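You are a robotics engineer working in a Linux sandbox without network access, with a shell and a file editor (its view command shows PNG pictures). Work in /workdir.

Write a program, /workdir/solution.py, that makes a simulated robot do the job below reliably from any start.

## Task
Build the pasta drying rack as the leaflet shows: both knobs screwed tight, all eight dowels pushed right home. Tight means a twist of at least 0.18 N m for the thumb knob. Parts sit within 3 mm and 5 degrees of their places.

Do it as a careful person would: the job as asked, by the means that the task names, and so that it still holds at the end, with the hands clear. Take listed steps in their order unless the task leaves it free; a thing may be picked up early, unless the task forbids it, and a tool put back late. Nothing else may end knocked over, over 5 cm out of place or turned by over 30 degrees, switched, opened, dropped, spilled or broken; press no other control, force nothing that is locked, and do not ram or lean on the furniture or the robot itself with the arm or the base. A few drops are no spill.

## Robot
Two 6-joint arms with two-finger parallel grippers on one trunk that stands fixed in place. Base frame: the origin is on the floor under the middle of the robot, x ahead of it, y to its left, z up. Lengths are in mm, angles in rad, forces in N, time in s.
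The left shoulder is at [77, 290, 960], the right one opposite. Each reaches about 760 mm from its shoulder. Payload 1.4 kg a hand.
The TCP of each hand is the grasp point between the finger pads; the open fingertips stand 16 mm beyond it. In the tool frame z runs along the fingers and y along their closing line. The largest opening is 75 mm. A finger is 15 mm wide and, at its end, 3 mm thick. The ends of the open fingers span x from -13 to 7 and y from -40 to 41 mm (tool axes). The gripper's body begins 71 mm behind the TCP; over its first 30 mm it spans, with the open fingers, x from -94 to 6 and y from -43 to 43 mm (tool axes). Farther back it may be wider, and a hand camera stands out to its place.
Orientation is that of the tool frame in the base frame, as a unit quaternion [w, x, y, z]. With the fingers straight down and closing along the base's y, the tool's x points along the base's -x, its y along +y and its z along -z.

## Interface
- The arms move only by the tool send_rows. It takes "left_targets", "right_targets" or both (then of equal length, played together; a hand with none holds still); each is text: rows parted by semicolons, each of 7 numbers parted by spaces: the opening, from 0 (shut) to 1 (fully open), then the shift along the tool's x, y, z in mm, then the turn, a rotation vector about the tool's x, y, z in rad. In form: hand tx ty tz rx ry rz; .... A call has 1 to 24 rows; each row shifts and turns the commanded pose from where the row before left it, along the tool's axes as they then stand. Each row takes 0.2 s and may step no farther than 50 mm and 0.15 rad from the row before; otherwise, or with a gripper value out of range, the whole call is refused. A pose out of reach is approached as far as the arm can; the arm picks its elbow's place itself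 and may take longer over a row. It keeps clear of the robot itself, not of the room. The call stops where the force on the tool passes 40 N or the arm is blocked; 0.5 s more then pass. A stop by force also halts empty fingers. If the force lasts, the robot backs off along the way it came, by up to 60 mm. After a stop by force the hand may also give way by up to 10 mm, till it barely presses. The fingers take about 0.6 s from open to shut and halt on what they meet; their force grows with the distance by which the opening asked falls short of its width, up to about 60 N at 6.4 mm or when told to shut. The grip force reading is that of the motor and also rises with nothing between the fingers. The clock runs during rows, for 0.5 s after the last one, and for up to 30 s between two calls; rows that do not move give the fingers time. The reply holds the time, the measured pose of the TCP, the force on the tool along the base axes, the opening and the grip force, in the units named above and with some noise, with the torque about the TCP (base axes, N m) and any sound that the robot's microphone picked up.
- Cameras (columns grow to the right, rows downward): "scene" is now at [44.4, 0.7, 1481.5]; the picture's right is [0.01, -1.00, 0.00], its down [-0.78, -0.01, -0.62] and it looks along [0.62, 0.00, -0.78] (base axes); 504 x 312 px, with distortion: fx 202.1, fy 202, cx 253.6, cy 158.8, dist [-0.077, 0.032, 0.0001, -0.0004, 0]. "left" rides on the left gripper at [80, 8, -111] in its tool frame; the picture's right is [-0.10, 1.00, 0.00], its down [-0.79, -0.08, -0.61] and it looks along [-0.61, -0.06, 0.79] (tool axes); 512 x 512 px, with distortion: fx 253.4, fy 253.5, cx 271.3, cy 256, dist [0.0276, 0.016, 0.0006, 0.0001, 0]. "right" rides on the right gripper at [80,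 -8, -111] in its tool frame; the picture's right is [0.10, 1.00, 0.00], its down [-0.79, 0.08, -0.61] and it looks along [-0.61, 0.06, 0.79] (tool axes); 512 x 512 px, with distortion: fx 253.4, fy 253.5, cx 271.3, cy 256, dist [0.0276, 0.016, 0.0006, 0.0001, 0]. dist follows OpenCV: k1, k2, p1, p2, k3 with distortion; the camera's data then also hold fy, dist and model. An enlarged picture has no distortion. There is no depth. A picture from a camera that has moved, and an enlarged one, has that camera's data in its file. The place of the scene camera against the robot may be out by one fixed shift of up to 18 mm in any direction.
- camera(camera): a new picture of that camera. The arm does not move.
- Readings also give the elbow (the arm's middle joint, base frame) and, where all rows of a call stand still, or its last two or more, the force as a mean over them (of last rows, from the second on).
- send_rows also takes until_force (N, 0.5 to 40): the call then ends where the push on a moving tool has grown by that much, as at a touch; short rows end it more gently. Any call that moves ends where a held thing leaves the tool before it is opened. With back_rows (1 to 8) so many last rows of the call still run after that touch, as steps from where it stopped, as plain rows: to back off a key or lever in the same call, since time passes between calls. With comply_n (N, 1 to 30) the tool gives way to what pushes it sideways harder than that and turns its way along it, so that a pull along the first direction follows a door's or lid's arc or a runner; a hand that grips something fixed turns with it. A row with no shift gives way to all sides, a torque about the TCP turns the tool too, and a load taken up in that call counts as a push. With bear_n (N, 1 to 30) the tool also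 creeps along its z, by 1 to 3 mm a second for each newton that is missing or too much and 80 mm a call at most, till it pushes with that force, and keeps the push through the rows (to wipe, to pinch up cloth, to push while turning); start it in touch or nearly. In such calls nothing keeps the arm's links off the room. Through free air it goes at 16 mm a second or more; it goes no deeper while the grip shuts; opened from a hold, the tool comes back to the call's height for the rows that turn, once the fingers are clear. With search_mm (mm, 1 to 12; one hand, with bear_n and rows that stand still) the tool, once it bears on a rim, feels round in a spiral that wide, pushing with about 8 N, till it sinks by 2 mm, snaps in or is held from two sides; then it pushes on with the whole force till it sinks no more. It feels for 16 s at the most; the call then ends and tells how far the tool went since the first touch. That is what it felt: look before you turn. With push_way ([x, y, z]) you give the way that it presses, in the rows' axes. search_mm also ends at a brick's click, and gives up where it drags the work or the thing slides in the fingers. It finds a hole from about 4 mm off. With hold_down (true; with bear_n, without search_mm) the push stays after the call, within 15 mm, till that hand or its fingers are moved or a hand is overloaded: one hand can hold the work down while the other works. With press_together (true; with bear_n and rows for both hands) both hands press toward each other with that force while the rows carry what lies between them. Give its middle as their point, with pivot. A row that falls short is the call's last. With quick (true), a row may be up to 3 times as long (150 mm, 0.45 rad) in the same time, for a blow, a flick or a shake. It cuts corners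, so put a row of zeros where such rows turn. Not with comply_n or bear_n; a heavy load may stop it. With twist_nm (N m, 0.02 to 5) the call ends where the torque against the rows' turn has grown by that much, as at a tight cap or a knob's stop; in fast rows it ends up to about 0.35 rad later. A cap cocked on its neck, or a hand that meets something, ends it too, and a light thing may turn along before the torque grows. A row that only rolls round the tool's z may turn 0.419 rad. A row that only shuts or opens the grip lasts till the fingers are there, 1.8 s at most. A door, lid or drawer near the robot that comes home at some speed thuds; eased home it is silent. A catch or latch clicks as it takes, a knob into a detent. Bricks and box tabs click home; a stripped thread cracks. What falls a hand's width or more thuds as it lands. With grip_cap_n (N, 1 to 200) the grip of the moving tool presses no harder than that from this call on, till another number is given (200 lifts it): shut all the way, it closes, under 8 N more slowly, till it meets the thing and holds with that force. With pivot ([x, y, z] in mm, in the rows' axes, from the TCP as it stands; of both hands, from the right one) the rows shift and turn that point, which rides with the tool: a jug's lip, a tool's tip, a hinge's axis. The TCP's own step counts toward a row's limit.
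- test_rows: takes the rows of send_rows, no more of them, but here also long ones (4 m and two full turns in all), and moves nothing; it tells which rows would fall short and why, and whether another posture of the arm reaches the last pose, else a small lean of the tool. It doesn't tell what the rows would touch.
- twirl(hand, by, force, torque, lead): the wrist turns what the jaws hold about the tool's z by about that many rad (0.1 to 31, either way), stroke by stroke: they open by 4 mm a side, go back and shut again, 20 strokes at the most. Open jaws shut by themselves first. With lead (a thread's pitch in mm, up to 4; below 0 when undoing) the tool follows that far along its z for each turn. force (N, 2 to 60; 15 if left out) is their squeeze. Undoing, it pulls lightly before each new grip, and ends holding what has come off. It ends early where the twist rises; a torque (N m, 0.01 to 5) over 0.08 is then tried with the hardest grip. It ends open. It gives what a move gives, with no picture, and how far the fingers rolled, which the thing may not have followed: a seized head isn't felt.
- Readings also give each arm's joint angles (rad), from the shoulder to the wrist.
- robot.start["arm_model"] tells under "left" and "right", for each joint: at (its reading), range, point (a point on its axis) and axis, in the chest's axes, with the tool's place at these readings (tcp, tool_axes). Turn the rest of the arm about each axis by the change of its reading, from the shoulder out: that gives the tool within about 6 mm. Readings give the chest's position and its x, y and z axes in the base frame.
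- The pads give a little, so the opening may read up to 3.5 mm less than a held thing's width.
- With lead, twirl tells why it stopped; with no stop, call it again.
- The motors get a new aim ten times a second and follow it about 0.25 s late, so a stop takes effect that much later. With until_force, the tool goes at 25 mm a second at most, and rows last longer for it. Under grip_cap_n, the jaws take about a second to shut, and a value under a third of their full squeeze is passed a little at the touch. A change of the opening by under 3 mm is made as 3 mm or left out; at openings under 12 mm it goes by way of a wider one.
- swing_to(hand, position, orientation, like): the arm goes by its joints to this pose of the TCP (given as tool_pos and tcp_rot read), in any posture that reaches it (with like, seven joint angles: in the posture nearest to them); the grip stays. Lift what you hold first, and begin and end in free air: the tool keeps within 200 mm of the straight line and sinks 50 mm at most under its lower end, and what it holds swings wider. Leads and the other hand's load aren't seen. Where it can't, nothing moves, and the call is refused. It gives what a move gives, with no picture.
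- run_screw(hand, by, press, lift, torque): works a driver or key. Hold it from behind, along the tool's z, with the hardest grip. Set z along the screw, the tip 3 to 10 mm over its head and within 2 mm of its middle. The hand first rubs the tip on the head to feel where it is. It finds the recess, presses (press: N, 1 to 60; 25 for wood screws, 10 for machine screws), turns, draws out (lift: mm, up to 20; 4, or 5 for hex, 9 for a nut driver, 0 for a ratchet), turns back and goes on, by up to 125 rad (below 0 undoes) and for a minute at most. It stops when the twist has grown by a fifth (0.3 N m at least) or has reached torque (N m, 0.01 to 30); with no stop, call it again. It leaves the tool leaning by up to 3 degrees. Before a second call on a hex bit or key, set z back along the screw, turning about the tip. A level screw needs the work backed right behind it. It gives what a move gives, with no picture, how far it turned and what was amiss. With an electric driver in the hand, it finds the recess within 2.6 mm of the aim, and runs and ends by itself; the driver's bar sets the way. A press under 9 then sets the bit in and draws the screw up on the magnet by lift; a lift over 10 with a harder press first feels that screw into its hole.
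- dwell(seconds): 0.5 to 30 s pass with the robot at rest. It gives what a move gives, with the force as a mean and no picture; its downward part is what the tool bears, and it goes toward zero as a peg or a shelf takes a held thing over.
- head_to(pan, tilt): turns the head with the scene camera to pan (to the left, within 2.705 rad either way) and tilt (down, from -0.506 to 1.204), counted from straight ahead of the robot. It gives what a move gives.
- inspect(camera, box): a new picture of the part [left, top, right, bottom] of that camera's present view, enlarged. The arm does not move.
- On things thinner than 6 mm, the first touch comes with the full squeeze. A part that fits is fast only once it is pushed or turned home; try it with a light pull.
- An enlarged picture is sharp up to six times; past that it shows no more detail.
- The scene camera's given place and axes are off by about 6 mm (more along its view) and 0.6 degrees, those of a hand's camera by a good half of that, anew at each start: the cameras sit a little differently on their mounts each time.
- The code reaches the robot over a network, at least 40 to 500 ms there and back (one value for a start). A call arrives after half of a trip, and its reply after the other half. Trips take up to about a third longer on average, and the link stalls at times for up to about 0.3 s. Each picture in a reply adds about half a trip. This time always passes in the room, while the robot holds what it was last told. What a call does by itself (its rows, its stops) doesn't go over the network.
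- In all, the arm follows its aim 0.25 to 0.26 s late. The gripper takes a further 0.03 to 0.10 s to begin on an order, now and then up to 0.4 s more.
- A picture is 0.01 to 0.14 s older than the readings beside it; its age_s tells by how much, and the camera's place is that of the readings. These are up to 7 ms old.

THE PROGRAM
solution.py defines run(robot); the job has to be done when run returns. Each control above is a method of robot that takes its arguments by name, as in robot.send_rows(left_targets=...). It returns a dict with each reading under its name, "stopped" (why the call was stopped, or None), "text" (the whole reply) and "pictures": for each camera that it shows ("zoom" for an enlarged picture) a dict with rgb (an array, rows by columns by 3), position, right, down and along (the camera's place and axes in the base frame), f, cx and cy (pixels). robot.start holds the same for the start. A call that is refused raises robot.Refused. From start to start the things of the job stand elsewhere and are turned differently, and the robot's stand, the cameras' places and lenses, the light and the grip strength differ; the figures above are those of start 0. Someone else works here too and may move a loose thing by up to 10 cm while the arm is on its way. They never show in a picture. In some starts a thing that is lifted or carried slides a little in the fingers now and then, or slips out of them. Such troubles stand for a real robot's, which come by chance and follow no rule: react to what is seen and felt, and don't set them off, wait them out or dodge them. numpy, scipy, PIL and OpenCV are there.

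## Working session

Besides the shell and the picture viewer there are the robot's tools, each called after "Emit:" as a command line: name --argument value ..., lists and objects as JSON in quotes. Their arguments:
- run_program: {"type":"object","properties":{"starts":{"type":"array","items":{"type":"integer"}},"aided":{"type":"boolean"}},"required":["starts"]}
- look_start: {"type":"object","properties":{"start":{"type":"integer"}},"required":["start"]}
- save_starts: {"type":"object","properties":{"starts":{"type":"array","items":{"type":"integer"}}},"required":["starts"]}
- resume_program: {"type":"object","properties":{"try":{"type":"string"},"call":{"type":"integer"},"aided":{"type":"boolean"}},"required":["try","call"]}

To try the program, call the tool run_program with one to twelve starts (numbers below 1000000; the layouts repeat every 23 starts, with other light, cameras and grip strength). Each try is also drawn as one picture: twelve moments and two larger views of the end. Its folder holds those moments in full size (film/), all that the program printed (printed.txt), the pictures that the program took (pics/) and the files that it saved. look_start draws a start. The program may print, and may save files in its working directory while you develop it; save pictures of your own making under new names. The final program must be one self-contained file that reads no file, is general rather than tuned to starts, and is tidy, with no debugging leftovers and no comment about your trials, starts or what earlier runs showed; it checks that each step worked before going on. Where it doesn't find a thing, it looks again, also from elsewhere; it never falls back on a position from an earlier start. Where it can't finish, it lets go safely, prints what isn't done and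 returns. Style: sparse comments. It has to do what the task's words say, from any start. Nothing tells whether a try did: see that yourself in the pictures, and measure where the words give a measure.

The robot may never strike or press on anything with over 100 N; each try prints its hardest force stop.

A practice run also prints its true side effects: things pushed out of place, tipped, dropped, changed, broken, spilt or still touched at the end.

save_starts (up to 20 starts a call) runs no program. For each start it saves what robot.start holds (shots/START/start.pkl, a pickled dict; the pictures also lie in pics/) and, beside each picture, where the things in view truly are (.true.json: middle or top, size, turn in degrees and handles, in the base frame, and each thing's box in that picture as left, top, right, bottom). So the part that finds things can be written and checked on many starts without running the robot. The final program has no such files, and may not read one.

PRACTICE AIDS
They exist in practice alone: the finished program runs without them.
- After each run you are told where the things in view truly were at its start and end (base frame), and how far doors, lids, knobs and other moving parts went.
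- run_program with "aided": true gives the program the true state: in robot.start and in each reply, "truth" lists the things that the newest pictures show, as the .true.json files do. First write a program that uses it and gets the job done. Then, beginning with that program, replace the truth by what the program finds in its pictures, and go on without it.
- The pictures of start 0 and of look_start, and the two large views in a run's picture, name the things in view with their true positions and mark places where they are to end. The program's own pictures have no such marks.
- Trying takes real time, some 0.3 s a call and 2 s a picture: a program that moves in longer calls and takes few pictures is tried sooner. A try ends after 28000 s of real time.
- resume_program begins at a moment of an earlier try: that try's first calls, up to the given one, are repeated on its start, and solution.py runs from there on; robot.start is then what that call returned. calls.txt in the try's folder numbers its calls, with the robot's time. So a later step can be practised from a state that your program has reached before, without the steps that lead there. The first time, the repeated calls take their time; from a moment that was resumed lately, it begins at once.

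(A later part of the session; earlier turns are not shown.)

```bash
cd /workdir; cat src/i_* src/j_*
```

```text
from h_scene import *

IN_GRIP = spread((0.6, 2.5, 0.6), (1.5, 1, 2))
CREEPS = spread((0.2, 0.03, 0.2), (0.04, 0.2, 0.04))
SLID = spread((4, 0.2, 4), (0.5, 5, 0.5))
FINGER_CORNER = np.array([6.0, 0, 16])
PAD_POINTS = ((0, (0, 0, 4)), (0.02, (1, 0, 9)), (0.06, (3, 0, 12.5)), (0.06, (-4, 0, 12.5)))
STAND_OFF, LIFT, CLEAR = 45.0, 48.0, 1.2
BACKS = np.array([shift(0, 0, -back) for back in (0, 15, 30, STAND_OFF)])


def corner_at(R, point):
    """The tool pose that puts the fingers' lowest corner at the point."""
    return pose(R, np.asarray(point, float) - R @ FINGER_CORNER)


def ease(margin):
    return np.minimum(margin, 0.25) + 0.05 * margin


def any_grips(shape):
    """All sorts of (cost, tool pose in the part's axes) to which the open hand can come."""
    grips = [(cost + extra, handle @ turned(EY, angle) @ shift(-np.array(pad, float)))
             for cost, handle in shape.handles for angle in range(0, 360, 10) for extra, pad in PAD_POINTS]
    balls = hand_balls(shape.opening)
    return [(cost, G) for cost, G in grips
            if min((box_distance(apply(G, balls[:, :3]), np.eye(4), *box) - balls[:, 3]).min() for box in shape.boxes) > 2]


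class Handler(Scene):
    """Plans grips, and takes and lets go of parts.

    Grips are (cost, tool pose in the part's axes); goals are (cost, the part's poses on the way in, ending at home).
    """

    def holder(self, bodies):
        return next((arm for arm in (self.left, self.right) if arm.held in bodies), None)

    def deliveries(self, arm, body, grips, goals):
        """The grips with which the arm can bring the body to a goal, as (margin, cost, grip, number of the goal)."""
        if not goals:
            return [(1.0, cost, grip, None) for cost, grip in grips]
        room, found = self.room(arm, ignore=[body], width=body.shape.opening, alone=True), []
        costs, ways = np.array([cost for cost, _ in goals]), np.array([way for _, way in goals])
        for cost, grip in grips:
            Q, margin = arm.ik(ways @ grip)
            margin = margin.min(1)
            k = next((k for k in np.argsort(costs - ease(margin)) if margin[k] > 0.04 and room.clearance(Q[k]).min() > CLEAR), None)
            if k is not None:
                found.append((margin[k], cost + costs[k], grip, k))
        return found

    def pickings(self, bodies, grips, goals=()):
        """Yields (arm, body, symmetry, grip, number of the goal) for lying bodies, the best first."""
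        S, options, rooms = np.array(bodies[0].shape.symmetries), [], {}
        for arm in (self.left, self.right):
            rooms[arm] = self.room(arm, width=bodies[0].shape.opening, alone=True)
            for body in (body for body in bodies if body.known):
                far = np.linalg.norm(body.point(*body.shape.middle) - arm.points[0]) / 4000
                for margin, cost, grip, k in self.deliveries(arm, body, grips, goals):
                    X = body.pose() @ S @ grip
                    reach = np.minimum(arm.ik(np.array([X, X @ BACKS[-1], shift(0, 0, LIFT) @ X]))[1].min(0), margin)
                    options += [(ease(reach[s]) - cost - far, arm, body, S[s], grip, k) for s in np.flatnonzero(reach > 0.04)]
        for merit, arm, body, symmetry, grip, k in sorted(options, key=lambda option: -option[0]):
            if rooms[arm].clearance(arm.ik(body.pose() @ symmetry @ grip @ BACKS)[0]).min() > CLEAR:
                yield arm, body, symmetry, grip, k

    def plan(self, bodies, grips, goals):
        """The best (arm, body, symmetry, grip, number of the goal) for one of the bodies, held or lying; or None."""
        arm = self.holder(bodies)
        if arm is None:
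            return next(self.pickings(bodies, grips, goals), None)
        body, now = arm.held, inv(arm.held.value)
        found = self.deliveries(arm, body, [(0.0, inv(S) @ now) for S in body.shape.symmetries], goals)
        if not found:
            return None
        _, _, grip, k = max(found, key=lambda one: ease(one[0]) - one[1])
        return arm, body, now @ inv(grip), grip, k

    @contextmanager
    def supposing(self, body, parent, local):
        arms = (self.left, self.right)
        before, held = self.world.filter.snapshot(), [arm.held for arm in arms]
        body.place(parent, local, np.zeros(6))
        for arm in arms:
            arm.held = body if arm is parent else None
        try:
            yield
        finally:
            self.world.filter.restore(before)
            self.left.held, self.right.held = held

    def free_place(self, arm, grips=None, goals=None):
        """A pose in which the held part can be laid on the board; if goals are given, one from which it can get there."""
        body, B = arm.held, self.board.pose()
        shape, rng = body.shape, self.world.rng
        count = 6000
        turns = np.array([turned(EZ, yaw) @ shape.rest for yaw in range(0, 360, 10)])
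        X = turns[rng.integers(len(turns), size=count)] @ np.array(shape.symmetries)[rng.integers(len(shape.symmetries), size=count)]
        X[:, :3, 3] += np.c_[rng.uniform(-0.5, 0.5, (count, 2)) * BOARD[:2], rng.choice([0.5, 4], count)]
        outline = shape.corners @ X[:, :3, :3].transpose(0, 2, 1) + X[:, None, :3, 3]
        X = B @ X[(np.abs(outline[..., :2]) < BOARD[:2] / 2 - 12).all((1, 2))]
        tools = X @ inv(body.value)
        Q, margin = arm.ik(tools)
        margin = np.minimum(margin, arm.ik(shift(0, 0, LIFT) @ tools)[1])
        room, balls = self.room(arm, ignore=[body], width=shape.opening, alone=True), shape.balls()
        things = [(b.pose(), *box) for b in self.world.bodies if b.known and b not in (body, self.board) for box in b.shape.boxes]
        tried = 0
        for k in np.argsort(-ease(margin) + 0.02 * (X[:, 2, 3] - B[2, 3] - shape.rest[2, 3]))[:min((margin > 0.06).sum(), 600)]:
            points = apply(X[k], balls[:, :3])
            if min((box_distance(points, *thing) - balls[:, 3]).min() for thing in things) < 22 \
                    or room.clearance(arm.ik(tools[k] @ BACKS)[0]).min() < CLEAR:
                continue
            with self.supposing(body, self.board, inv(B) @ X[k]):
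                if not goals or self.plan([body], grips, goals):
                    return X[k]
            tried += 1
            if tried > 25:
                break
        return None

    def meeting(self, giver, grips, goals=()):
        """Where the held part can be passed to the other hand, as (pose of the part, symmetry, the new grip); or None."""
        body, taker, rng = giver.held, self.other(giver), self.world.rng
        now, theirs, mine = inv(body.value), hand_balls(body.shape.opening), hand_balls(body.shape.opening)
        options = []
        for _, cost, grip, _ in self.deliveries(taker, body, grips, goals):
            for S in body.shape.symmetries:
                apart = (cdist(apply(body.value @ S @ grip, mine[:, :3]), theirs[:, :3]) - mine[:, 3:] - theirs[:, 3]).min()
                if apart > 4:
                    options.append((cost - min(apart, 25) / 150 + 0.03 * rng.random(), S, grip))
        X = np.tile(np.eye(4), (12000, 1, 1))
        X[:, :3, :3] = Rotation.from_quat(rng.standard_normal((len(X), 4))).as_matrix()
        X[:, :3, 3] = rng.uniform((290, -200, 930), (520, 200, 1200), (len(X), 3)) - X[:, :3, :3] @ np.array(body.shape.middle)
        spare = np.minimum(giver.ik(X @ now)[1], giver.ik(X @ now @ BACKS[-1])[1])
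        X, spare = X[spare > 0.12], spare[spare > 0.12]
        rooms = self.room(giver, alone=True), self.room(taker, alone=True)
        for _, S, grip in sorted(options, key=lambda option: option[0])[:30]:
            T = X @ S @ grip
            margin = np.minimum(np.minimum(taker.ik(T)[1], taker.ik(T @ BACKS[-1])[1]), spare)
            for k in np.argsort(-margin)[:min((margin > 0.12).sum(), 40)]:
                Qg, Qt = giver.ik(X[k] @ now @ BACKS)[0], taker.ik(T[k] @ BACKS)[0]
                (A, ra), (B, rb) = giver.balls(Qg[0], 60), taker.balls(Qt[0], 60)
                apart = cdist(A[0], B[0]) - ra[:, None] - rb
                if min(rooms[0].clearance(Qg).min(), rooms[1].clearance(Qt).min()) > 30 and apart[np.add.outer(ra, rb) > 45].min() > 25:
                    return X[k], S, grip
        return None

    def way_on(self, arm, grips, goals):
        """What to do with a part that is held in a way that does not suit its goals; None if nothing helps."""
        X = self.free_place(arm, grips, goals)
        if X is not None:
            return lambda: self.lay_down(arm, X)
        found = self.meeting(arm, grips, goals)
        return found and (lambda: self.pass_on(arm, *found))

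    def fetch(self, bodies, grips, goals):
        """Takes up a part that lies awkwardly, in whatever way leads on."""
        mixed = [(cost + 0.08 * self.world.rng.random(), grip) for cost, grip in any_grips(bodies[0].shape)]
        picks = list(islice(self.pickings(bodies, mixed), 48))[::4]
        if not picks:
            for body in bodies:
                body.known = False
            raise Trouble(f"no {bodies[0].name} lies where a hand can take it")

        def leads_on(arm, body, symmetry, grip, _):
            with self.supposing(body, arm, inv(symmetry @ grip)):
                return self.plan([body], grips, goals) or self.way_on(arm, grips, goals)

        arm, body, symmetry, grip, _ = next((pick for pick in picks if leads_on(*pick)), picks[0])
        print('   fetch', arm.side, body.name, len(picks), grip[:3, 3], grip[:3, 2])
        body.relabel(symmetry)
        self.take(arm, body, grip)

    def regrip(self, arm, grips, goals):
        self.find_held(arm)
        action = self.way_on(arm, grips, goals)
        found = not action and self.meeting(arm, any_grips(arm.held.shape))
        if action:
            action()
        elif found:
            self.pass_on(arm, *found)
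        else:
            self.lay_down(arm)

    def lay_down(self, arm, X=None):
        body = arm.held
        X = self.free_place(arm) if X is None else X
        if X is None:
            raise Trouble(f"there is no place to lay the {body.name} down")
        print('   lay down', arm.side, body.name, X[:3, 3])
        hand = self.hand_for(arm, body, X)
        self.go(arm, shift(0, 0, LIFT) @ hand)
        self.line(arm, shift(0, 0, 14) @ hand, 10)
        self.settle(arm, shift(0, 0, 14) @ hand, 1.3)
        self.nudge(arm, -EZ * 15, pace=4)
        local = inv(self.board.pose()) @ X
        body.place(self.board, shift(0, 0, body.shape.rest[2, 3] - local[2, 3]) @ local, np.zeros(6))
        body.loosen(ON_BOARD, flat(body.point(*body.shape.middle)))
        self.draw_back(arm, body.shape.opening)

    def pass_on(self, giver, X, symmetry, grip):
        body, taker = giver.held, self.other(giver)
        print('   pass on', giver.side, body.name, X[:3, 3], grip[:3, 3], grip[:3, 2])
        self.park(taker)
        self.travel(giver, self.hand_for(giver, body, X))
        body.relabel(symmetry)
        self.travel(taker, body.pose() @ grip @ BACKS[-1], body.shape.opening)
        self.find_held(giver, self.pictures(apply(body.pose(), body.shape.corners), None, 25), (CREEPS, SLID))
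        self.close_on(taker, body, grip)
        self.draw_back(giver, body.shape.opening)
        self.park(giver)

    def find_held(self, arm, views=None, slides=(CREEPS, SLID, SLID * 3)):
        """Measures a part in the fingers, where it may have slid or swung."""
        body = arm.held
        by_stud = body in self.posts and arm.width < Post.width / 2

        def swing(pitch, spin):
            body.value = turned(EY, pitch) @ body.value @ turned(EZ, spin)
            body.loosen(SLID, arm.pose())
            body.loosen(spread(0, (0, 0, 10 * by_stud)))

        if views is None:
            views = self.pictures(apply(body.pose(), body.shape.corners), [arm.camera, self.world.head], 25)
        report = self.world.fit_best(views, [body], [lambda s=s: body.loosen(s, arm.pose()) for s in slides])
        report = self.world.fit_along(views, body, 36) or report
        if report and agreement(report) < 0.7 and body not in self.knobs:
            swings = [lambda p=pitch, s=spin: swing(p, s) for pitch in (0, 14, -14, 28, -28, 42, -42) for spin in (0, 30, -30)[:1 + 2 * by_stud]]
            report = self.world.fit_best(views, [body], swings, 6.0, 0.1)
        return agreement(report) > 0.5

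    def go(self, arm, X, opening=None):
        """Travels, after sending the other arm away if it is in the way."""
        Q = arm.ik(X[None])[0]
        if self.room(arm).clearance(Q)[0] < min(self.room(arm, alone=True).clearance(Q)[0], 30):
            self.park(self.other(arm))
        try:
            self.travel(arm, X, opening)
        except NoWay:
            self.park(self.other(arm))
            self.travel(arm, X, opening)

    def draw_near(self, arm, body, grip):
        X = self.stand_off(arm, body.pose() @ grip, body.shape.opening)
        if np.linalg.norm(gap(arm.pose(), X)[0]) > 8:
            self.go(arm, X, body.shape.opening)

    def take(self, arm, body, grip, lift=LIFT):
        shape = body.shape
        self.go(arm, self.stand_off(arm, body.pose() @ grip, shape.opening), shape.opening)
        before = body.pose() @ grip
        views = self.pictures(apply(body.pose(), shape.corners), [arm.camera, self.world.head], 15)
        changes = [lambda s=s: body.loosen(s, flat(body.point(*shape.middle))) for s in (JOSTLED, SHOVED, RAISED, TILTED)]
        bodies = [b for b in self.world.bodies if b is body or not (b.fitted and b in self.dowels)]
        report = self.world.fit_best(views, bodies, changes)
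        if report.get(body, (0, 0))[0] > 0.45 and not body.fitted:
            report.update(self.world.fit_along(views, body, 99))
        if report.get(body, (0, 0))[0] < 0.6:
            body.known = body.fitted
            raise Missing(f"the {body.name} is not where it was")
        if np.linalg.norm(gap(before, body.pose() @ grip)[0]) > 9:
            raise Moved(f"the {body.name} does not keep still")
        self.close_on(arm, body, grip)
        if lift:
            self.line(arm, shift(0, 0, lift) @ arm.pose(), 10)

    def reach_in(self, arm, X):
        start = self.stand_off(arm, X)
        self.play(arm, [self.aim_for(arm, between(X, start, t)) for t in (0.78, 0.5, 0.27, 0.11, 0.04)])
        self.settle(arm, X, 1.3)

    def close_on(self, arm, body, grip):
        shape = body.shape
        try:
            self.reach_in(arm, body.pose() @ grip)
            self.grip(arm, 0)
            if not -4.5 < arm.width - shape.across(grip[:3, 1]) < 2:
                raise Missing(f"the {body.name} is not in the fingers")
        except Trouble:
            self.draw_back(arm, shape.opening)
            raise
        body.attach(arm)
        body.loosen(IN_GRIP, arm.pose())
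        for point in shape.centre_line(apply(inv(body.value), (0, 0, 5))):
            body.pin(point, EY, 0.0, 0.25)
        arm.held, arm.grasp = body, arm.width

    def stand_off(self, arm, X, opening=None):
        """A clear pose within reach from which the open fingers can go straight to X."""
        level = unit(X[:3, 2] * (1, 1, 0))
        ways = (-X[:3, 2], unit(EZ - X[:3, 2]), unit(0.4 * EZ - level), unit(0.15 * EZ - level), EZ)
        poses = [shift(way * STAND_OFF) @ X @ turned(EY, -tip) for tip in (0, 6) for way in ways]
        Q, margin = arm.ik(np.array([between(X, Y, t) for Y in poses for t in (0.35, 0.7, 1)]))
        spare = self.room(arm, width=opening, alone=True).clearance(Q).reshape(-1, 3) - (3, 6, 10)
        merit = np.minimum(spare.min(1), 0) + np.minimum(margin[2::3] - 0.03, 0) * 300
        print('   stand off', np.argmax(merit > merit.max() - 2), merit.round(0))
        return poses[np.argmax(merit > merit.max() - 2)]

    def draw_back(self, arm, opening):
        arm.held = None
        self.grip(arm, opening)
        self.line(arm, self.stand_off(arm, arm.pose()), 15)

    def hand_for(self, arm, body, X):
        """The tool pose that puts a held body at X."""
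        return X @ inv(body.pose()) @ arm.pose()
from i_hand import *

HOVER = 28.0


class Feed:
    """Leads a held part along a line to its seat on the rack, and learns on the way what friction and sag leave over.

    Distances count from home, against the way in.
    """

    def __init__(self, job, arm, base, seat, ways=()):
        self.job, self.arm, self.body, self.base, self.seat = job, arm, arm.held, base, seat
        self.shape, self.trim, self.probe = self.body.shape, np.zeros(6), np.zeros(3)
        self.tip, self.ways = np.mean(self.shape.tips, 0), ways
        self.out = self.distance()

    def goal(self):
        return shift(self.probe) @ self.base.pose() @ self.seat

    def way(self):
        return self.goal()[:3, :3] @ self.shape.way

    def mouths(self):
        return apply(self.goal(), self.shape.tips) - self.way() * self.shape.depth

    def miss(self):
        G, X = self.goal(), self.body.pose()
        return apply(G, self.tip) - apply(X, self.tip), gap(X, G)[1]

    def distance(self):
        return self.miss()[0] @ self.way()

    def aside(self):
        return self.miss()[0] - self.way() * self.distance()

    def doubt(self):
        """How far the tip may be off across the way."""
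        H = skew(self.way()) @ self.body.rows_against(self.base, self.tip)
        return np.sqrt(np.linalg.eigvalsh(H @ self.body.filter.P @ H.T).max())

    def hand(self, out, side=0.0):
        G = self.goal()
        X = shift(self.trim[:3] + side - self.way() * out) @ turn_about(apply(G, self.tip), self.trim[3:]) @ G
        return self.job.hand_for(self.arm, self.body, X)

    def aim(self, out, force=0.0, side=0.0):
        return self.job.aim_for(self.arm, self.hand(out, side), [(self.way() * force, self.body.point(*self.tip))])

    def move(self, out, force=0.0, pace=10.0):
        self.out = out
        return self.job.play(self.arm, self.job.steps(self.arm.aim, self.aim(out, force), pace, 0.04))

    def watch(self, azimuth, elevation, distance):
        """Has the other hand's camera look on from about there."""
        job, watcher = self.job, self.job.other(self.arm)
        busy = [job.hand_for(self.arm, self.body, self.goal() @ X) for X in self.ways]
        job.vantage(watcher, self.mouths(), watcher.sign * azimuth, elevation, distance, keep_off=busy)

    def pictures(self, wide):
        job, body = self.job, self.body
        hands = [self.arm.camera, job.other(self.arm).camera]
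        views = job.pictures(np.vstack([apply(body.pose(), self.shape.corners), self.mouths()]),
                             [job.world.head] + hands[:1 + wide], 20)
        for mouth, tip in zip(self.mouths(), apply(body.pose(), self.shape.tips)) if not wide else ():
            views += job.pictures([mouth + self.way() * 25, tip - self.way() * 40], hands, 30)
        return views

    def look(self, wide=False):
        """Measures the part against the rack; either may have shifted."""
        job, body, views = self.job, self.body, self.pictures(wide)
        if agreement(job.find_rack(views, scales=(1, 10, 40))) < 0.55:
            self.watch(70, 30, 290)
            views = self.pictures(True)
            if agreement(job.find_rack(views, scales=(1, 10, 40))) < 0.55:
                raise Trouble("the rack is not where it should be")
        before = body.value.copy()
        if not job.find_held(self.arm, views, (CREEPS, SLID, SLID * 3)[:2 + wide]):
            raise Trouble(f"the {body.name} is not where it should be")
        if np.linalg.norm(gap(before, body.value)[1]) > 15 * DEG and body not in job.knobs:
            raise Trouble(f"the {body.name} has swung in the fingers")

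    def is_in(self, leeway=0.0):
        """Whether the tips are in; if so, that tells where they are."""
        if self.distance() > self.shape.depth - 3 or np.linalg.norm(self.aside()) > 3 + leeway * self.doubt():
            return False
        across = np.eye(3) - np.outer(self.way(), self.way())
        self.body.filter.measure(across @ self.body.rows_against(self.base, self.tip), self.aside(), 0.4)
        return True

    def arrive(self, *wishes):
        """Brings the part before its seat and has the other hand's camera look on from each wish in turn."""
        self.out = self.shape.depth + HOVER
        self.job.go(self.arm, self.hand(self.out))
        for number, wish in enumerate(wishes or [None]):
            if wish:
                self.watch(*wish)
            if number == 0:
                self.look(wide=True)
            self.look()
            if self.doubt() < 0.3:
                break

    def approach(self, until, step, gain, lag=9.0):
        """Steps on until so far from home; False if something holds it up."""
        while self.distance() > until:
            if self.distance() - self.out > lag:
                return False
            self.trim += gain * np.r_[self.aside(), self.miss()[1]]
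            self.move(self.out - step)
        return True

    def line_up(self, anew=False):
        self.move(self.shape.depth + (15 if anew else 20))
        self.approach(self.shape.depth + 9, 2.0, 0.35)
        if not anew:
            self.look()
        return self.approach(self.shape.depth + 2.5, 1.2, 0.22)

    def wiggle(self, force, radius):
        u = unit(np.cross(self.way(), [0.6, 0.5, 0.6]))
        turns = np.linspace(0, 0.999, 17)[1:]
        sides = [(u * np.cos(t * 4.5 * np.pi) + np.cross(self.way(), u) * np.sin(t * 4.5 * np.pi)) * radius * np.sin(t * np.pi) ** 0.6
                 for t in turns]
        self.move(self.distance() - 3, force)
        self.job.play(self.arm, [self.aim(self.out, force, side) for side in sides])

    def feel_in(self, drags):
        """Sets the tips on the rim and draws them lightly across it; once they sink they are no longer steered."""
        depth, free, stuck = self.shape.depth, self.trim.copy(), 0
        self.approach(depth - 5, 2.0, 0.0, 6.5)
        while self.distance() > depth - 5 and drags > 0 and stuck < 4:
            if self.distance() < depth - 1.1:
                stuck += 1
                self.trim[:3] = 0.5 * (self.trim[:3] + free[:3] - self.aside())
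                self.move(self.distance() - 4, 0.4 * stuck)
            else:
                drags -= 1
                self.trim[:3] += 0.6 * self.aside()
                self.move(self.distance() - 2.5, 0.5)
        self.trim[:3] = free[:3] - self.aside()
        self.move(self.distance() - 1.5)
        return free

    def enter(self, drags=7):
        """Brings the tips in. A touch on the rim tells their depth, which sharpens the pictures for the next try."""
        depth = self.shape.depth
        for attempt in range(10):
            self.line_up(attempt > 0)
            free = self.feel_in(drags)
            self.probe = np.zeros(3)
            self.look()
            if self.is_in():
                return
            if abs(self.distance() - depth) < 1.0:
                rows = self.way() @ self.body.rows_against(self.base, self.tip)
                self.body.filter.measure(rows, self.distance() - depth + 0.2, 0.25)
            if self.distance() < depth - 1.1:
                self.probe = -self.aside()
            elif attempt >= 1:
                u = unit(np.cross(self.way(), [0.6, 0.5, 0.6]))
                self.probe = rot(self.way() * 2.4 * attempt) @ u * (0.7 + 0.1 * attempt)
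            self.move(self.distance() + 4)
            self.trim = free
        raise Trouble(f"the {self.body.name} would not go in")

    def press_home(self):
        """Pushes the part home, or at least so far in that it can be let go."""
        for attempt in range(4):
            if attempt:
                self.trim[:3] = -self.aside() + 0.5 * (self.trim[:3] + self.aside())
                self.wiggle(self.shape.push, 2.5)
            self.approach(0.0, 3.0, 0.0, 6.0)
            self.move(self.distance() - 2, self.shape.push)
            self.move(self.distance() - 1.5)
            self.look()
            if not self.is_in(2) or self.distance() < 1.2 + 0.25 * attempt:
                break
        if self.distance() > self.shape.depth - 9 or not self.is_in(2):
            raise Trouble(f"the {self.body.name} would not go home")

    def back_out(self):
        """Draws the part clear of the rack; False if it sticks there."""
        while self.distance() < self.shape.depth + 15 and np.linalg.norm(self.aside()) < 20:
            self.move(max(self.out, self.distance()) + 4)
            if self.out - self.distance() > 12:
                self.move(self.distance())
                return False
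        return True

    def holds_fast(self):
        """Lifts the part a little and sees whether the rack comes along."""
        job, X, level = self.job, self.arm.aim, self.distance()
        for _ in range(6):
            if self.distance() < level + 2:
                job.nudge(self.arm, -self.way() * 2.5)
        views = job.pictures([self.mouths()[0] + EZ * 25, self.mouths()[0] - EZ * 45], None, 30)
        before = job.world.filter.snapshot()
        job.beam.loosen(spread((0.3, 0.3, 2), (0.3, 1, 0.2)))
        job.world.fit(views, [self.body, job.beam])
        risen = apply(inv(job.beam.pose()), self.body.point())[2] - BEAM[2] / 2 - (STUD_TOP - POST_TOP - BEAM[2])
        job.world.filter.restore(before)
        print('   pull: hand rose', round(self.distance() - level, 2), 'from', round(level, 2), 'risen', round(risen, 2), 'aim', gap(X, self.arm.aim)[0])
        if risen > 1.5:
            return False
        job.play(self.arm, [X])
        return True
```

```bash
cd /workdir; cat src/e_* src/g_*
```

```text
from d_model import *

SAMPLE_PX = 7.0


def borne_out(samples, miss):
    return np.clip((samples["strength"] - 0.1) / 0.2, 0, 1) * (np.abs(miss) < 0.8 + 1.3 * samples["sigma"])


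def agreement(report):
    """The share of all outlines in a fit's report that was found; 0 if too little was in view."""
    seen = sum(seen for _, seen in report.values())
    return sum(agree * seen for agree, seen in report.values()) / seen if seen > 8 else 0.0


class World:
    """What is known of the robot and the parts, and how pictures improve it."""

    def __init__(self, start):
        self.filter = Filter()
        self.arms = {side: Arm(self.filter, start, side) for side in ("left", "right")}
        self.head = self.board = None
        self.bodies = []
        self.rng = np.random.default_rng(0)

    def add(self, name, shape, parent, local, sigmas):
        self.bodies.append(Body(self.filter, parent, local, sigmas, shape, name))
        return self.bodies[-1]

    def read(self, reply):
        for arm in self.arms.values():
            arm.read(reply)

    def occluders(self, camera, without=None):
        found = [(b.pose(), planes, -0.25) for b in self.bodies if b.known and b is not without for planes in b.shape.solids]
        for arm in self.arms.values():
            hand, rest = arm.solids()
            own = arm.camera is camera
            if arm is not without:
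                found += [(X, planes, doubt if own else doubt + 2) for X, planes, doubt in hand + ([] if own else rest)]
        return found

    def hidden(self, eye, P, occluders):
        out = np.zeros(len(P), bool)
        for X, planes, grow in occluders:
            back = inv(X)
            out |= behind(apply(back, P), apply(back, eye), planes, grow)
        return out

    def samples(self, view, bodies):
        """Visible outline samples of the bodies, with their rows in the filter."""
        camera = view.camera
        eye, C, camera_rows = camera.point(), camera.pose(), camera.jacobian()
        parts = []
        for k, body in enumerate(bodies):
            X = body.pose()
            local_eye = apply(inv(X), eye)
            near = max(min(box_distance(local_eye, np.eye(4), lo, hi) for lo, hi in body.shape.boxes), 90)
            edges = Edges(local_eye, SAMPLE_PX * near / view.f[0], -X[2, :3] * (body.parent is self.board))
            body.shape.outline(edges)
            if edges.rows:
                rows = np.vstack(edges.rows)
                rows = np.c_[apply(X, rows[:, :3]), rows[:, 3:6] @ X[:3, :3].T, rows[:, 6:9] @ X[:3, :3].T, rows[:, 9:],
                             np.full(len(rows), k), np.full(len(rows), edges.step)]
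                parts.append(rows[view.shows(rows[:, :3])])
        rows = np.vstack(parts + [np.zeros((0, 13))])
        if not bodies[0].shape.exposed:
            rows = rows[~self.hidden(eye, rows[:, :3], self.occluders(camera))]
        P = rows[:, :3]
        uv, depth = view.project(P)
        along = (view.project(P + rows[:, 3:6] * 0.1)[0] - uv) * 10
        normal = unit(along[:, ::-1] * [-1, 1])
        normal *= np.where(((view.project(P + rows[:, 6:9] * 0.1)[0] - uv) * normal).sum(1) > 0, -1, 1)[:, None]
        slope = np.stack([((view.project(P + e * 0.1)[0] - uv) * normal).sum(1) * 10 for e in np.eye(3)], 1)
        twist_rows, owner = np.c_[slope, np.cross(P, slope)], rows[:, 11].astype(int)
        H = np.zeros((len(P), len(self.filter.P)))
        for k in np.unique(owner):
            H[owner == k] = twist_rows[owner == k] @ (bodies[k].jacobian() - camera_rows)
        sigma = np.hypot(0.3, rows[:, 9] * view.f[0] / depth)
        share = np.minimum(np.linalg.norm(along, axis=1) * rows[:, 12] / SAMPLE_PX, 1)
        first = np.diff(rows[:, 10] + 1000 * owner, prepend=-1) != 0
        return {"uv": uv, "normal": normal, "H": H, "sigma": sigma, "share": share, "owner": owner, "first": first}

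    def responses(self, view, bodies, s, reach):
        rise, score = np.zeros((2, len(s["uv"]), 2 * reach + 1), np.float32)
        for k in np.unique(s["owner"]):
            mine = s["owner"] == k
            rise[mine], score[mine] = view.profiles(s["uv"][mine], s["normal"][mine], reach, bodies[k].shape.colour)
        return rise, score

    def search(self, views, bodies, root):
        """A wide search over the likeliest errors; returns the best one in units of the filter's root."""
        sets = [self.samples(view, bodies) for view in views]
        B = np.vstack([s["H"] for s in sets]) @ root
        if len(B) < 8:
            return np.zeros(len(root))
        share = np.concatenate([s["share"] for s in sets])
        _, size, axes = np.linalg.svd(B * np.sqrt(share / share.sum())[:, None], full_matrices=False)
        axes = axes[:int(np.clip((size > 0.35).sum(), 1, 12))]
        B = B @ axes.T
        typical = np.percentile(np.linalg.norm(B, axis=1), 85)
        if typical < 1.0:
            return np.zeros(len(root))
        reach = int(np.clip(3.2 * typical + 3, 6, 110))
        score = np.vstack([self.responses(view, bodies, s, reach)[1] for view, s in zip(views, sets)])
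        score *= (score >= cv2.dilate(score, np.ones((1, 3)))) * share[:, None]
        keep = self.rng.permutation(len(B))[:450]
        B, score, rows = B[keep], score[keep], np.arange(len(keep))
        worth = np.clip(share.sum() / 1.5, 12, 90) / share[keep].sum()
        best, width = np.zeros((1, len(axes))), 1.3
        for _ in range(9):
            blur = max(typical * width * 0.17, 1.0)
            offsets = np.arange(-int(2.5 * blur), int(2.5 * blur) + 1)
            field = np.zeros_like(score)
            for k in offsets[::max(1, int(blur / 4))]:
                wide = cv2.dilate(score, np.ones((1, max(1, int(blur / 4)) | 1))) if blur >= 8 else score
                np.maximum(field, np.roll(wide, k, 1) * np.float32(np.exp(-0.5 * (k / blur) ** 2)), out=field)
            field[:, [0, -1]] = 0
            step = self.rng.standard_normal((1200, len(axes))) * width * self.rng.uniform(0.3, 1.2, (1200, 1))
            step *= self.rng.random(step.shape) < 0.7
            tried = np.vstack([best, best[self.rng.integers(len(best), size=1200)] + step])
            at = np.clip(tried @ B.T + reach + 0.5, 0, 2 * reach).astype(int)
            merit = field[rows, at].sum(1) * worth - 0.3 * (tried ** 2).sum(1)
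            best, width = tried[np.argsort(-merit)[:12]], max(width * 0.62, 0.7 / typical)
        return best[0] @ axes

    def matches(self, view, bodies, reach):
        """Samples with the offset of the nearest good edge and its strength."""
        s = self.samples(view, bodies)
        rise, score = self.responses(view, bodies, s, reach + 1)
        offsets = np.arange(-reach, reach + 1)
        peak = (rise[:, 1:-1] >= rise[:, :-2]) & (rise[:, 1:-1] > rise[:, 2:])
        merit = peak * score[:, 1:-1] * np.exp(-0.5 * (offsets / np.hypot(0.45 * reach, s["sigma"])[:, None]) ** 2)
        at, rows = merit.argmax(1), np.arange(len(merit))
        a, b, c = rise[rows, at], rise[rows, at + 1], rise[rows, at + 2]
        s["offset"] = offsets[at] + np.clip(0.5 * (a - c) / np.minimum(a - 2 * b + c, -1e-6), -0.5, 0.5)
        s["strength"] = score[rows, at + 1] * (merit[rows, at] > 0)
        return s

    def solve(self, views, bodies):
        root = self.filter.root()
        total = self.search(views, bodies, root)
        self.filter.correct(root @ total)
        for reach, slack in ((5, 1.5), (4, 0.8), (3, 0.3), (3, 0.0)):
            sets = [self.matches(view, bodies, reach) for view in views]
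            s = {key: np.concatenate([one[key] for one in sets]) for key in sets[0]}
            B, step = s["H"] @ root, np.zeros(len(root))
            rows, starts = np.c_[B, s["offset"]], np.flatnonzero(s["first"])
            for _ in range(3):
                miss = (s["offset"] - B @ step) / (s["sigma"] + slack)
                weight = 0.25 * s["share"] * np.clip(s["strength"] / 0.5, 0, 1) ** 2 / s["sigma"] ** 2 / (1 + (miss / 1.8) ** 2) ** 2
                # The samples of one edge share a bias as large as their own error.
                pull = np.add.reduceat(rows * weight[:, None], starts)
                give = 1 / (np.add.reduceat(weight, starts) + 1 / s["sigma"][starts] ** 2)
                normal = (rows.T * weight) @ rows - (pull.T * give) @ pull
                A = np.eye(len(root)) + normal[:-1, :-1]
                step = np.linalg.solve(A, normal[:-1, -1] - total)
            self.filter.correct(root @ step)
            total += step
        good = borne_out(s, s["offset"] - B @ step)
        seen = np.bincount(s["owner"], s["share"], len(bodies))
        agree = np.bincount(s["owner"], s["share"] * good, len(bodies)) / np.maximum(seen, 1e-6)
        return root @ np.linalg.solve(A, root.T), dict(zip(bodies, zip(agree, seen))), np.linalg.norm(total)

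    def fit(self, views, bodies=None, least=0.45):
        """Fits the model to pictures of one moment. Returns (share of outline found, samples in view) for each body."""
        bodies = [b for b in bodies or self.bodies if b.known and b.shape.colour and views]
        before, report = self.filter.snapshot(), {}
        while bodies:
            P, verdict, self.surprise = self.solve(views, bodies)
            report.update(verdict)
            doubtful = [b for b in bodies if verdict[b][0] < least and verdict[b][1] > 3]
            if not doubtful:
                self.filter.P = P
                break
            self.filter.restore(before)
            worst = min(verdict[b][0] for b in doubtful)
            bodies = [b for b in bodies if verdict[b][1] > 0 and not (b in doubtful and verdict[b][0] < worst + 0.15)]
        return report

    def support(self, views, body, way, unseen=0.0):
        """How well the pictures bear out those edges that tell a body's place along one of its own directions, 0 to 1."""
        sets = [self.matches(view, [body], 3) for view in views]
        s = {key: np.concatenate([one[key] for one in sets]) for key in sets[0]}
        telling = s["share"] * (s["H"][:, body.index][:, :3] @ way) ** 2
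        return telling @ borne_out(s, s["offset"]) / telling.sum() if telling.sum() > 1 else unseen

    def fit_best(self, views, bodies, changes, edge=3.0, lead=0.02, judge=None):
        """Fits after each of the changes and keeps the best outcome; a later one has to be clearly better."""
        before, best = self.filter.snapshot(), None
        for change in changes:
            self.filter.restore(before)
            change()
            report = self.fit(views, bodies)
            merit = judge() if judge else sum((agree - 0.5) * seen for agree, seen in report.values())
            if best is None or merit > best[0] + edge + lead * abs(best[0]):
                best = merit, report, self.filter.snapshot()
        self.filter.restore(best[2])
        return best[1]

    def fit_along(self, views, body, reach):
        """Tries other places along a long part if little else than its long edges agrees. Returns a report if it does."""
        along = body.shape.along
        if along is None or not views or self.support(views, body, along, 1.0) > 0.62:
            return {}

        def slide(distance):
            body.correct(np.r_[along * distance, 0, 0, 0])
            body.loosen(spread(0.3 + 4 * along, 0.2) * bool(distance))

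        return self.fit_best(views, [body], [lambda d=d: slide(d) for d in sorted(range(-reach, reach + 1, 9), key=abs)], 6.0)
from f_find import *

JOINT_COST = np.array([450, 450, 330, 200, 170, 110.0])
ELBOW_ROOM = 18.0


class Trouble(Exception):
    """A step did not work out."""


class NoWay(Trouble):
    """An arm cannot get past what is round it."""


class Moved(Trouble):
    """A part has been found again, but somewhere else than planned for."""


class Missing(Trouble):
    """A part is not where it was taken to be."""


class Room:
    """What one arm has to keep clear of."""

    def __init__(self, world, arm, ignore=(), width=None, keep_off=(), alone=False):
        self.arm, self.width = arm, arm.width if width is None else width
        known = [b for b in world.bodies if b.known and b not in ignore]
        load = lambda a: np.vstack([np.zeros((0, 4))] + [
            np.c_[apply(inv(a.pose()) @ b.pose(), b.shape.balls()[:, :3]), b.shape.balls()[:, 3]] for b in known if b.carried_by(a)])
        self.load = load(arm)
        loose = [b for b in known if not any(b.carried_by(a) for a in world.arms.values())]
        self.boxes = [(b.pose(), lo, hi) for b in loose for lo, hi in b.shape.boxes] + [(np.eye(4), *box) for box in TRUNK]
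        if world.board is not None:
            B, edge = world.board.pose(), BOARD[1] / 2 + 10
            self.boxes += [(B, np.array(lo, float), np.array(hi, float)) for lo, hi in (
                ((-280, -900, -60), (900, 900, -BOARD[2])), ((240, -900, -60), (900, 900, 330)),
                ((-200, edge, -60), (900, 900, 45)), ((-200, -900, -60), (900, -edge, 45)))]
        other = next(a for a in world.arms.values() if a is not arm)
        postures = [other.true_q()] + [other.ik(X)[0] for X in keep_off]
        centres, radii = other.balls(postures, other.width, load(other))
        self.other = centres.reshape(-1, 3), np.tile(radii, len(postures)) + ELBOW_ROOM
        self.alone = alone

    def clearance(self, Q):
        centres, radii = self.arm.balls(Q, self.width, self.load)
        low, high = centres.min((0, 1)) - 110, centres.max((0, 1)) + 110
        least = np.full(len(centres), 60.0)
        for X, lo, hi in self.boxes:
            box = apply(X, corners(lo, hi))
            if (box.max(0) > low).all() and (box.min(0) < high).all():
                least = np.minimum(least, (box_distance(centres, X, lo, hi) - radii).min(1))
        near = ((self.other[0] > low - 50) & (self.other[0] < high + 50)).all(1)
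        if near.any() and not self.alone:
            there, size = self.other[0][near], self.other[1][near]
            for k in range(0, len(centres), 64):
                apart = cdist(centres[k:k + 64].reshape(-1, 3), there) - size
                least[k:k + 64] = np.minimum(least[k:k + 64], (apart.min(1).reshape(-1, len(radii)) - radii).min(1))
        return least

    def route(self, start, goal, rng, wanted=22.0):
        """Way points in joint space: a lazy shortest path through postures drawn between the two."""
        arm, ends = self.arm, np.array([start, goal])
        at_ends = self.clearance(ends)
        length = lambda d: np.linalg.norm(d * JOINT_COST, axis=-1)

        def free(Q):
            need = np.min([np.minimum(c - 1.5 + 0.12 * length(Q - q), wanted) for c, q in zip(at_ends, ends)], 0)
            return self.clearance(Q) >= need

        def passable(a, b):
            Q = np.linspace(a, b, int(length(b - a) / 14) + 2)
            return free(Q[::4]).all() and free(Q).all()

        if passable(start, goal):
            return ends
        for count, scatter in ((50, 0.2), (120, 0.35), (200, 0.5)):
            lifted = [arm.ik(shift(0, 0, up) @ arm.fk(q) @ shift(0, 0, -back))
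                      for q in ends for up in (0, 30, 70, 130, 200) for back in (0, 50, 120) if up or back]
            t = rng.random((count, 1))
            Q = start + (goal - start) * t + rng.standard_normal((count, 6)) * scatter - [0, 0.7 * scatter, 0, 0, 0, 0]
            Q = np.vstack([q for q, margin in lifted if margin > 0.03] + [Q])
            Q = Q[(np.abs(arm.ik(arm.frames(Q)[:, 5] @ arm.tool)[0] - Q).max(1) < 0.01)
                  & (arm.ik(arm.frames(Q)[:, 5] @ arm.tool)[1] > 0.05)]
            Q = np.vstack([ends, Q[free(Q)]])
            cost, checked = length(Q[:, None] - Q[None]) + 40, set()
            for _ in range(250):
                far, before = dijkstra(cost, indices=0, return_predecessors=True)
                if not np.isfinite(far[1]):
                    break
                path = [1]
                while path[0]:
                    path.insert(0, before[path[0]])
                for i, j in zip(path, path[1:]):
                    if (i, j) not in checked and not passable(Q[i], Q[j]):
                        cost[i, j] = cost[j, i] = np.inf
                        break
                    checked.add((i, j))
                else:
                    return Q[path]
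        if wanted > 10:
            return self.route(start, goal, rng, 8.0)
        raise NoWay(f"no clear way for the {arm.side} arm")


class Driver:
    """Moves the arms in terms of where the hands truly are, and takes pictures."""

    def __init__(self, robot):
        self.robot, self.world, self.reply = robot, World(robot.start), robot.start
        self.left, self.right = self.world.arms["left"], self.world.arms["right"]
        self.frames = {side: robot.start["pictures"][side] for side in ("left", "right", "scene")}

    @property
    def board(self):
        return self.world.board

    def call(self, name, **arguments):
        try:
            reply = getattr(self.robot, name)(**arguments)
        except self.robot.Refused as refusal:
            raise Trouble(f"the robot refused {name}: {refusal}") from refusal
        if "left_tool_pos" in reply:
            self.reply = reply
            self.world.read(reply)
        return reply

    def other(self, arm):
        return self.left if arm is self.right else self.right

    def room(self, arm, **options):
        return Room(self.world, arm, **options)

    def force(self, arm):
        return np.array(self.reply.get(arm.side + "_mean force") or self.reply[arm.side + "_ft_force"])

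    def play(self, arm, aims):
        """Sends aims, one to a row. Returns why the robot stopped, if it did."""
        aims = [X for A, B in zip([arm.aim] + aims, aims) for X in self.steps(A, B, 48.0, 0.145)]
        for first in range(0, len(aims), 24):
            rows = []
            for X in aims[first:first + 24]:
                step = inv(arm.aim) @ X
                d, w = step[:3, 3].round(1), rotvec(step[:3, :3]).round(3)
                rows.append(" ".join(f"{v:.3f}" for v in (arm.opening, *d, *w)))
                arm.aim = arm.aim @ pose(rot(w), d)
            reply = self.call("send_rows", **{arm.side + "_targets": ";".join(rows)})
            stopped = reply["stopped"] or ("out of reach" if "out of reach" in reply["text"] else None)
            if stopped:
                arm.aim, arm.in_step = arm.read_pose, False
            self.mind_grips()
            if stopped:
                return stopped
        return None

    def mind_grips(self):
        for arm in (self.left, self.right):
            body = arm.held
            if body is not None and arm.width < arm.grasp * 0.5:
                self.slipped(arm, body)
                raise Trouble(f"the {body.name} slipped from the grip")

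    def slipped(self, arm, body):
        arm.held = None
        self.lose(body)

    def lose(self, body):
        body.attach(self.board)
        body.known = body.fitted = False

    def resync(self, arm):
        """Gives the robot the aim as a whole, since it takes a new one of its own when it stops short."""
        x, y, z, w = Rotation.from_matrix(arm.aim[:3, :3]).as_quat()
        try:
            self.call("swing_to", hand=arm.side, position=arm.aim[:3, 3].tolist(), orientation=[w, x, y, z],
                      like=self.reply[arm.side + "_joint angles"])
            arm.in_step = True
        except Trouble:
            pass

    def effort(self, arm, q, pushes=()):
        """Joint torques that bear what the hand holds and give these (force, point) pushes."""
        move = arm.fk(q) @ inv(arm.pose())
        weights = [(EZ * b.shape.weight, apply(move, b.point(*b.shape.middle))) for b in self.world.bodies if b.parent is arm]
        return sum((arm.torques(q, force, point) for force, point in weights + list(pushes)), np.zeros(6))

    def offset(self, arm, q, pushes=()):
        effort = self.effort(arm, q, pushes)
        return effort / STIFFNESS - arm.errors(q, -effort)

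    def aim_for(self, arm, X, pushes=()):
        """The pose to ask for so that the hand truly gets to X and pushes there."""
        q, _ = arm.ik(X)
        return arm.as_read(q + self.offset(arm, q, pushes)) @ inv(arm.fk(q)) @ X

    def steps(self, A, B, pace, turn=0.13):
        d, w = gap(A, B)
        n = int(max(1, np.ceil(np.linalg.norm(d) / pace), np.ceil(np.linalg.norm(w) / turn)))
        return [between(A, B, (k + 1) / n) for k in range(n)]

    def line(self, arm, X, pace=25.0):
        return self.play(arm, self.steps(arm.aim, self.aim_for(arm, X), pace))

    def nudge(self, arm, d, w=(0, 0, 0), pace=10.0):
        """Moves the aim by a shift and a turn in base axes."""
        X = arm.pose()
        step = inv(X) @ pose(rot(w) @ X[:3, :3], X[:3, 3] + d)
        return self.play(arm, self.steps(arm.aim, arm.aim @ step, pace))

    def settle(self, arm, X, within=0.7, point=(0, 0, 0), tries=4):
        """Works off what friction leaves between the hand and X; point is the place in the hand that matters."""
        for _ in range(tries):
            d, w = gap(arm.pose(), X)
            if np.linalg.norm(apply(X, point) - apply(arm.pose(), point)) < within and np.linalg.norm(w) < 0.8 * DEG * within:
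                return
            if np.linalg.norm(d) > 12:
                raise Trouble(f"the {arm.side} hand is held up")
            self.nudge(arm, d * 0.7, w * 0.7)

    def travel(self, arm, X, opening=None, ignore=(), pace=42.0):
        goal, margin = arm.ik(X)
        if margin < -0.02:
            raise Trouble(f"out of the {arm.side} arm's reach")
        arm.opening = arm.opening if opening is None else opening / FULL_OPEN
        room = self.room(arm, ignore=ignore, width=max(arm.width, opening or 0))
        way = room.route(arm.true_q(), goal, self.world.rng)
        Q = np.vstack([np.linspace(a, b, 60) for a, b in zip(way, way[1:])])
        poses = inv(arm.stand()) @ arm.frames(Q + np.linspace(self.offset(arm, Q[0]), self.offset(arm, Q[-1]), len(Q)))[:, 5] @ arm.tool
        poses[0] = arm.aim
        moves = [gap(A, B) for A, B in zip(poses, poses[1:])]
        done = np.r_[0, np.cumsum([max(np.linalg.norm(d) / pace, np.linalg.norm(w) / 0.135) for d, w in moves])]
        n = int(np.ceil(done[-1] + 1.2))
        speeds = np.ones(n)
        speeds[[0, -1]] = 0.4
        marks = np.interp(np.cumsum(speeds) / speeds.sum() * done[-1], done, np.arange(len(done)))
        aims = [between(poses[min(int(m), len(poses) - 2)], poses[min(int(m), len(poses) - 2) + 1], m - min(int(m), len(poses) - 2))
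                for m in marks]
        stopped = self.play(arm, aims)
        d, w = gap(arm.pose(), X)
        if not arm.in_step or np.linalg.norm(d) > 12 or np.linalg.norm(w) > 2.5 * DEG:
            self.resync(arm)
        if np.linalg.norm(gap(arm.pose(), X)[0]) > 22:
            raise Trouble(f"the {arm.side} arm did not arrive: {stopped}")

    def grip(self, arm, width, then=()):
        arm.opening = width / FULL_OPEN
        return self.play(arm, [arm.aim, *then])

    def view(self, camera, points=None, border=25.0):
        """A picture, enlarged round the points if there are any; None if they lie outside it."""
        if points is None:
            self.frames[camera.name] = picture = self.call("camera", camera=camera.name)["pictures"][camera.name]
        else:
            whole = View(self.frames[camera.name], camera)
            uv, depth = whole.project(np.atleast_2d(points))
            if depth.min() < 20 or not whole.shows(np.atleast_2d(points)).any():
                return None
            uv = np.clip(uv, 0, whole.size)
            need = uv.max(0) - uv.min(0) + 2 * border * whole.f[0] / depth.min()
            half = whole.size / 2 * np.clip((need / whole.size).max(), 1 / 6, 1)
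            middle = np.clip((uv.max(0) + uv.min(0)) / 2, half, whole.size - half)
            box = [int(round(v)) for v in np.r_[middle - half, middle + half]]
            picture = self.call("inspect", camera=camera.name, box=box)["pictures"]["zoom"]
        if camera.parent is not None:
            camera.parent.read_camera(picture)
        return View(picture, camera)
```

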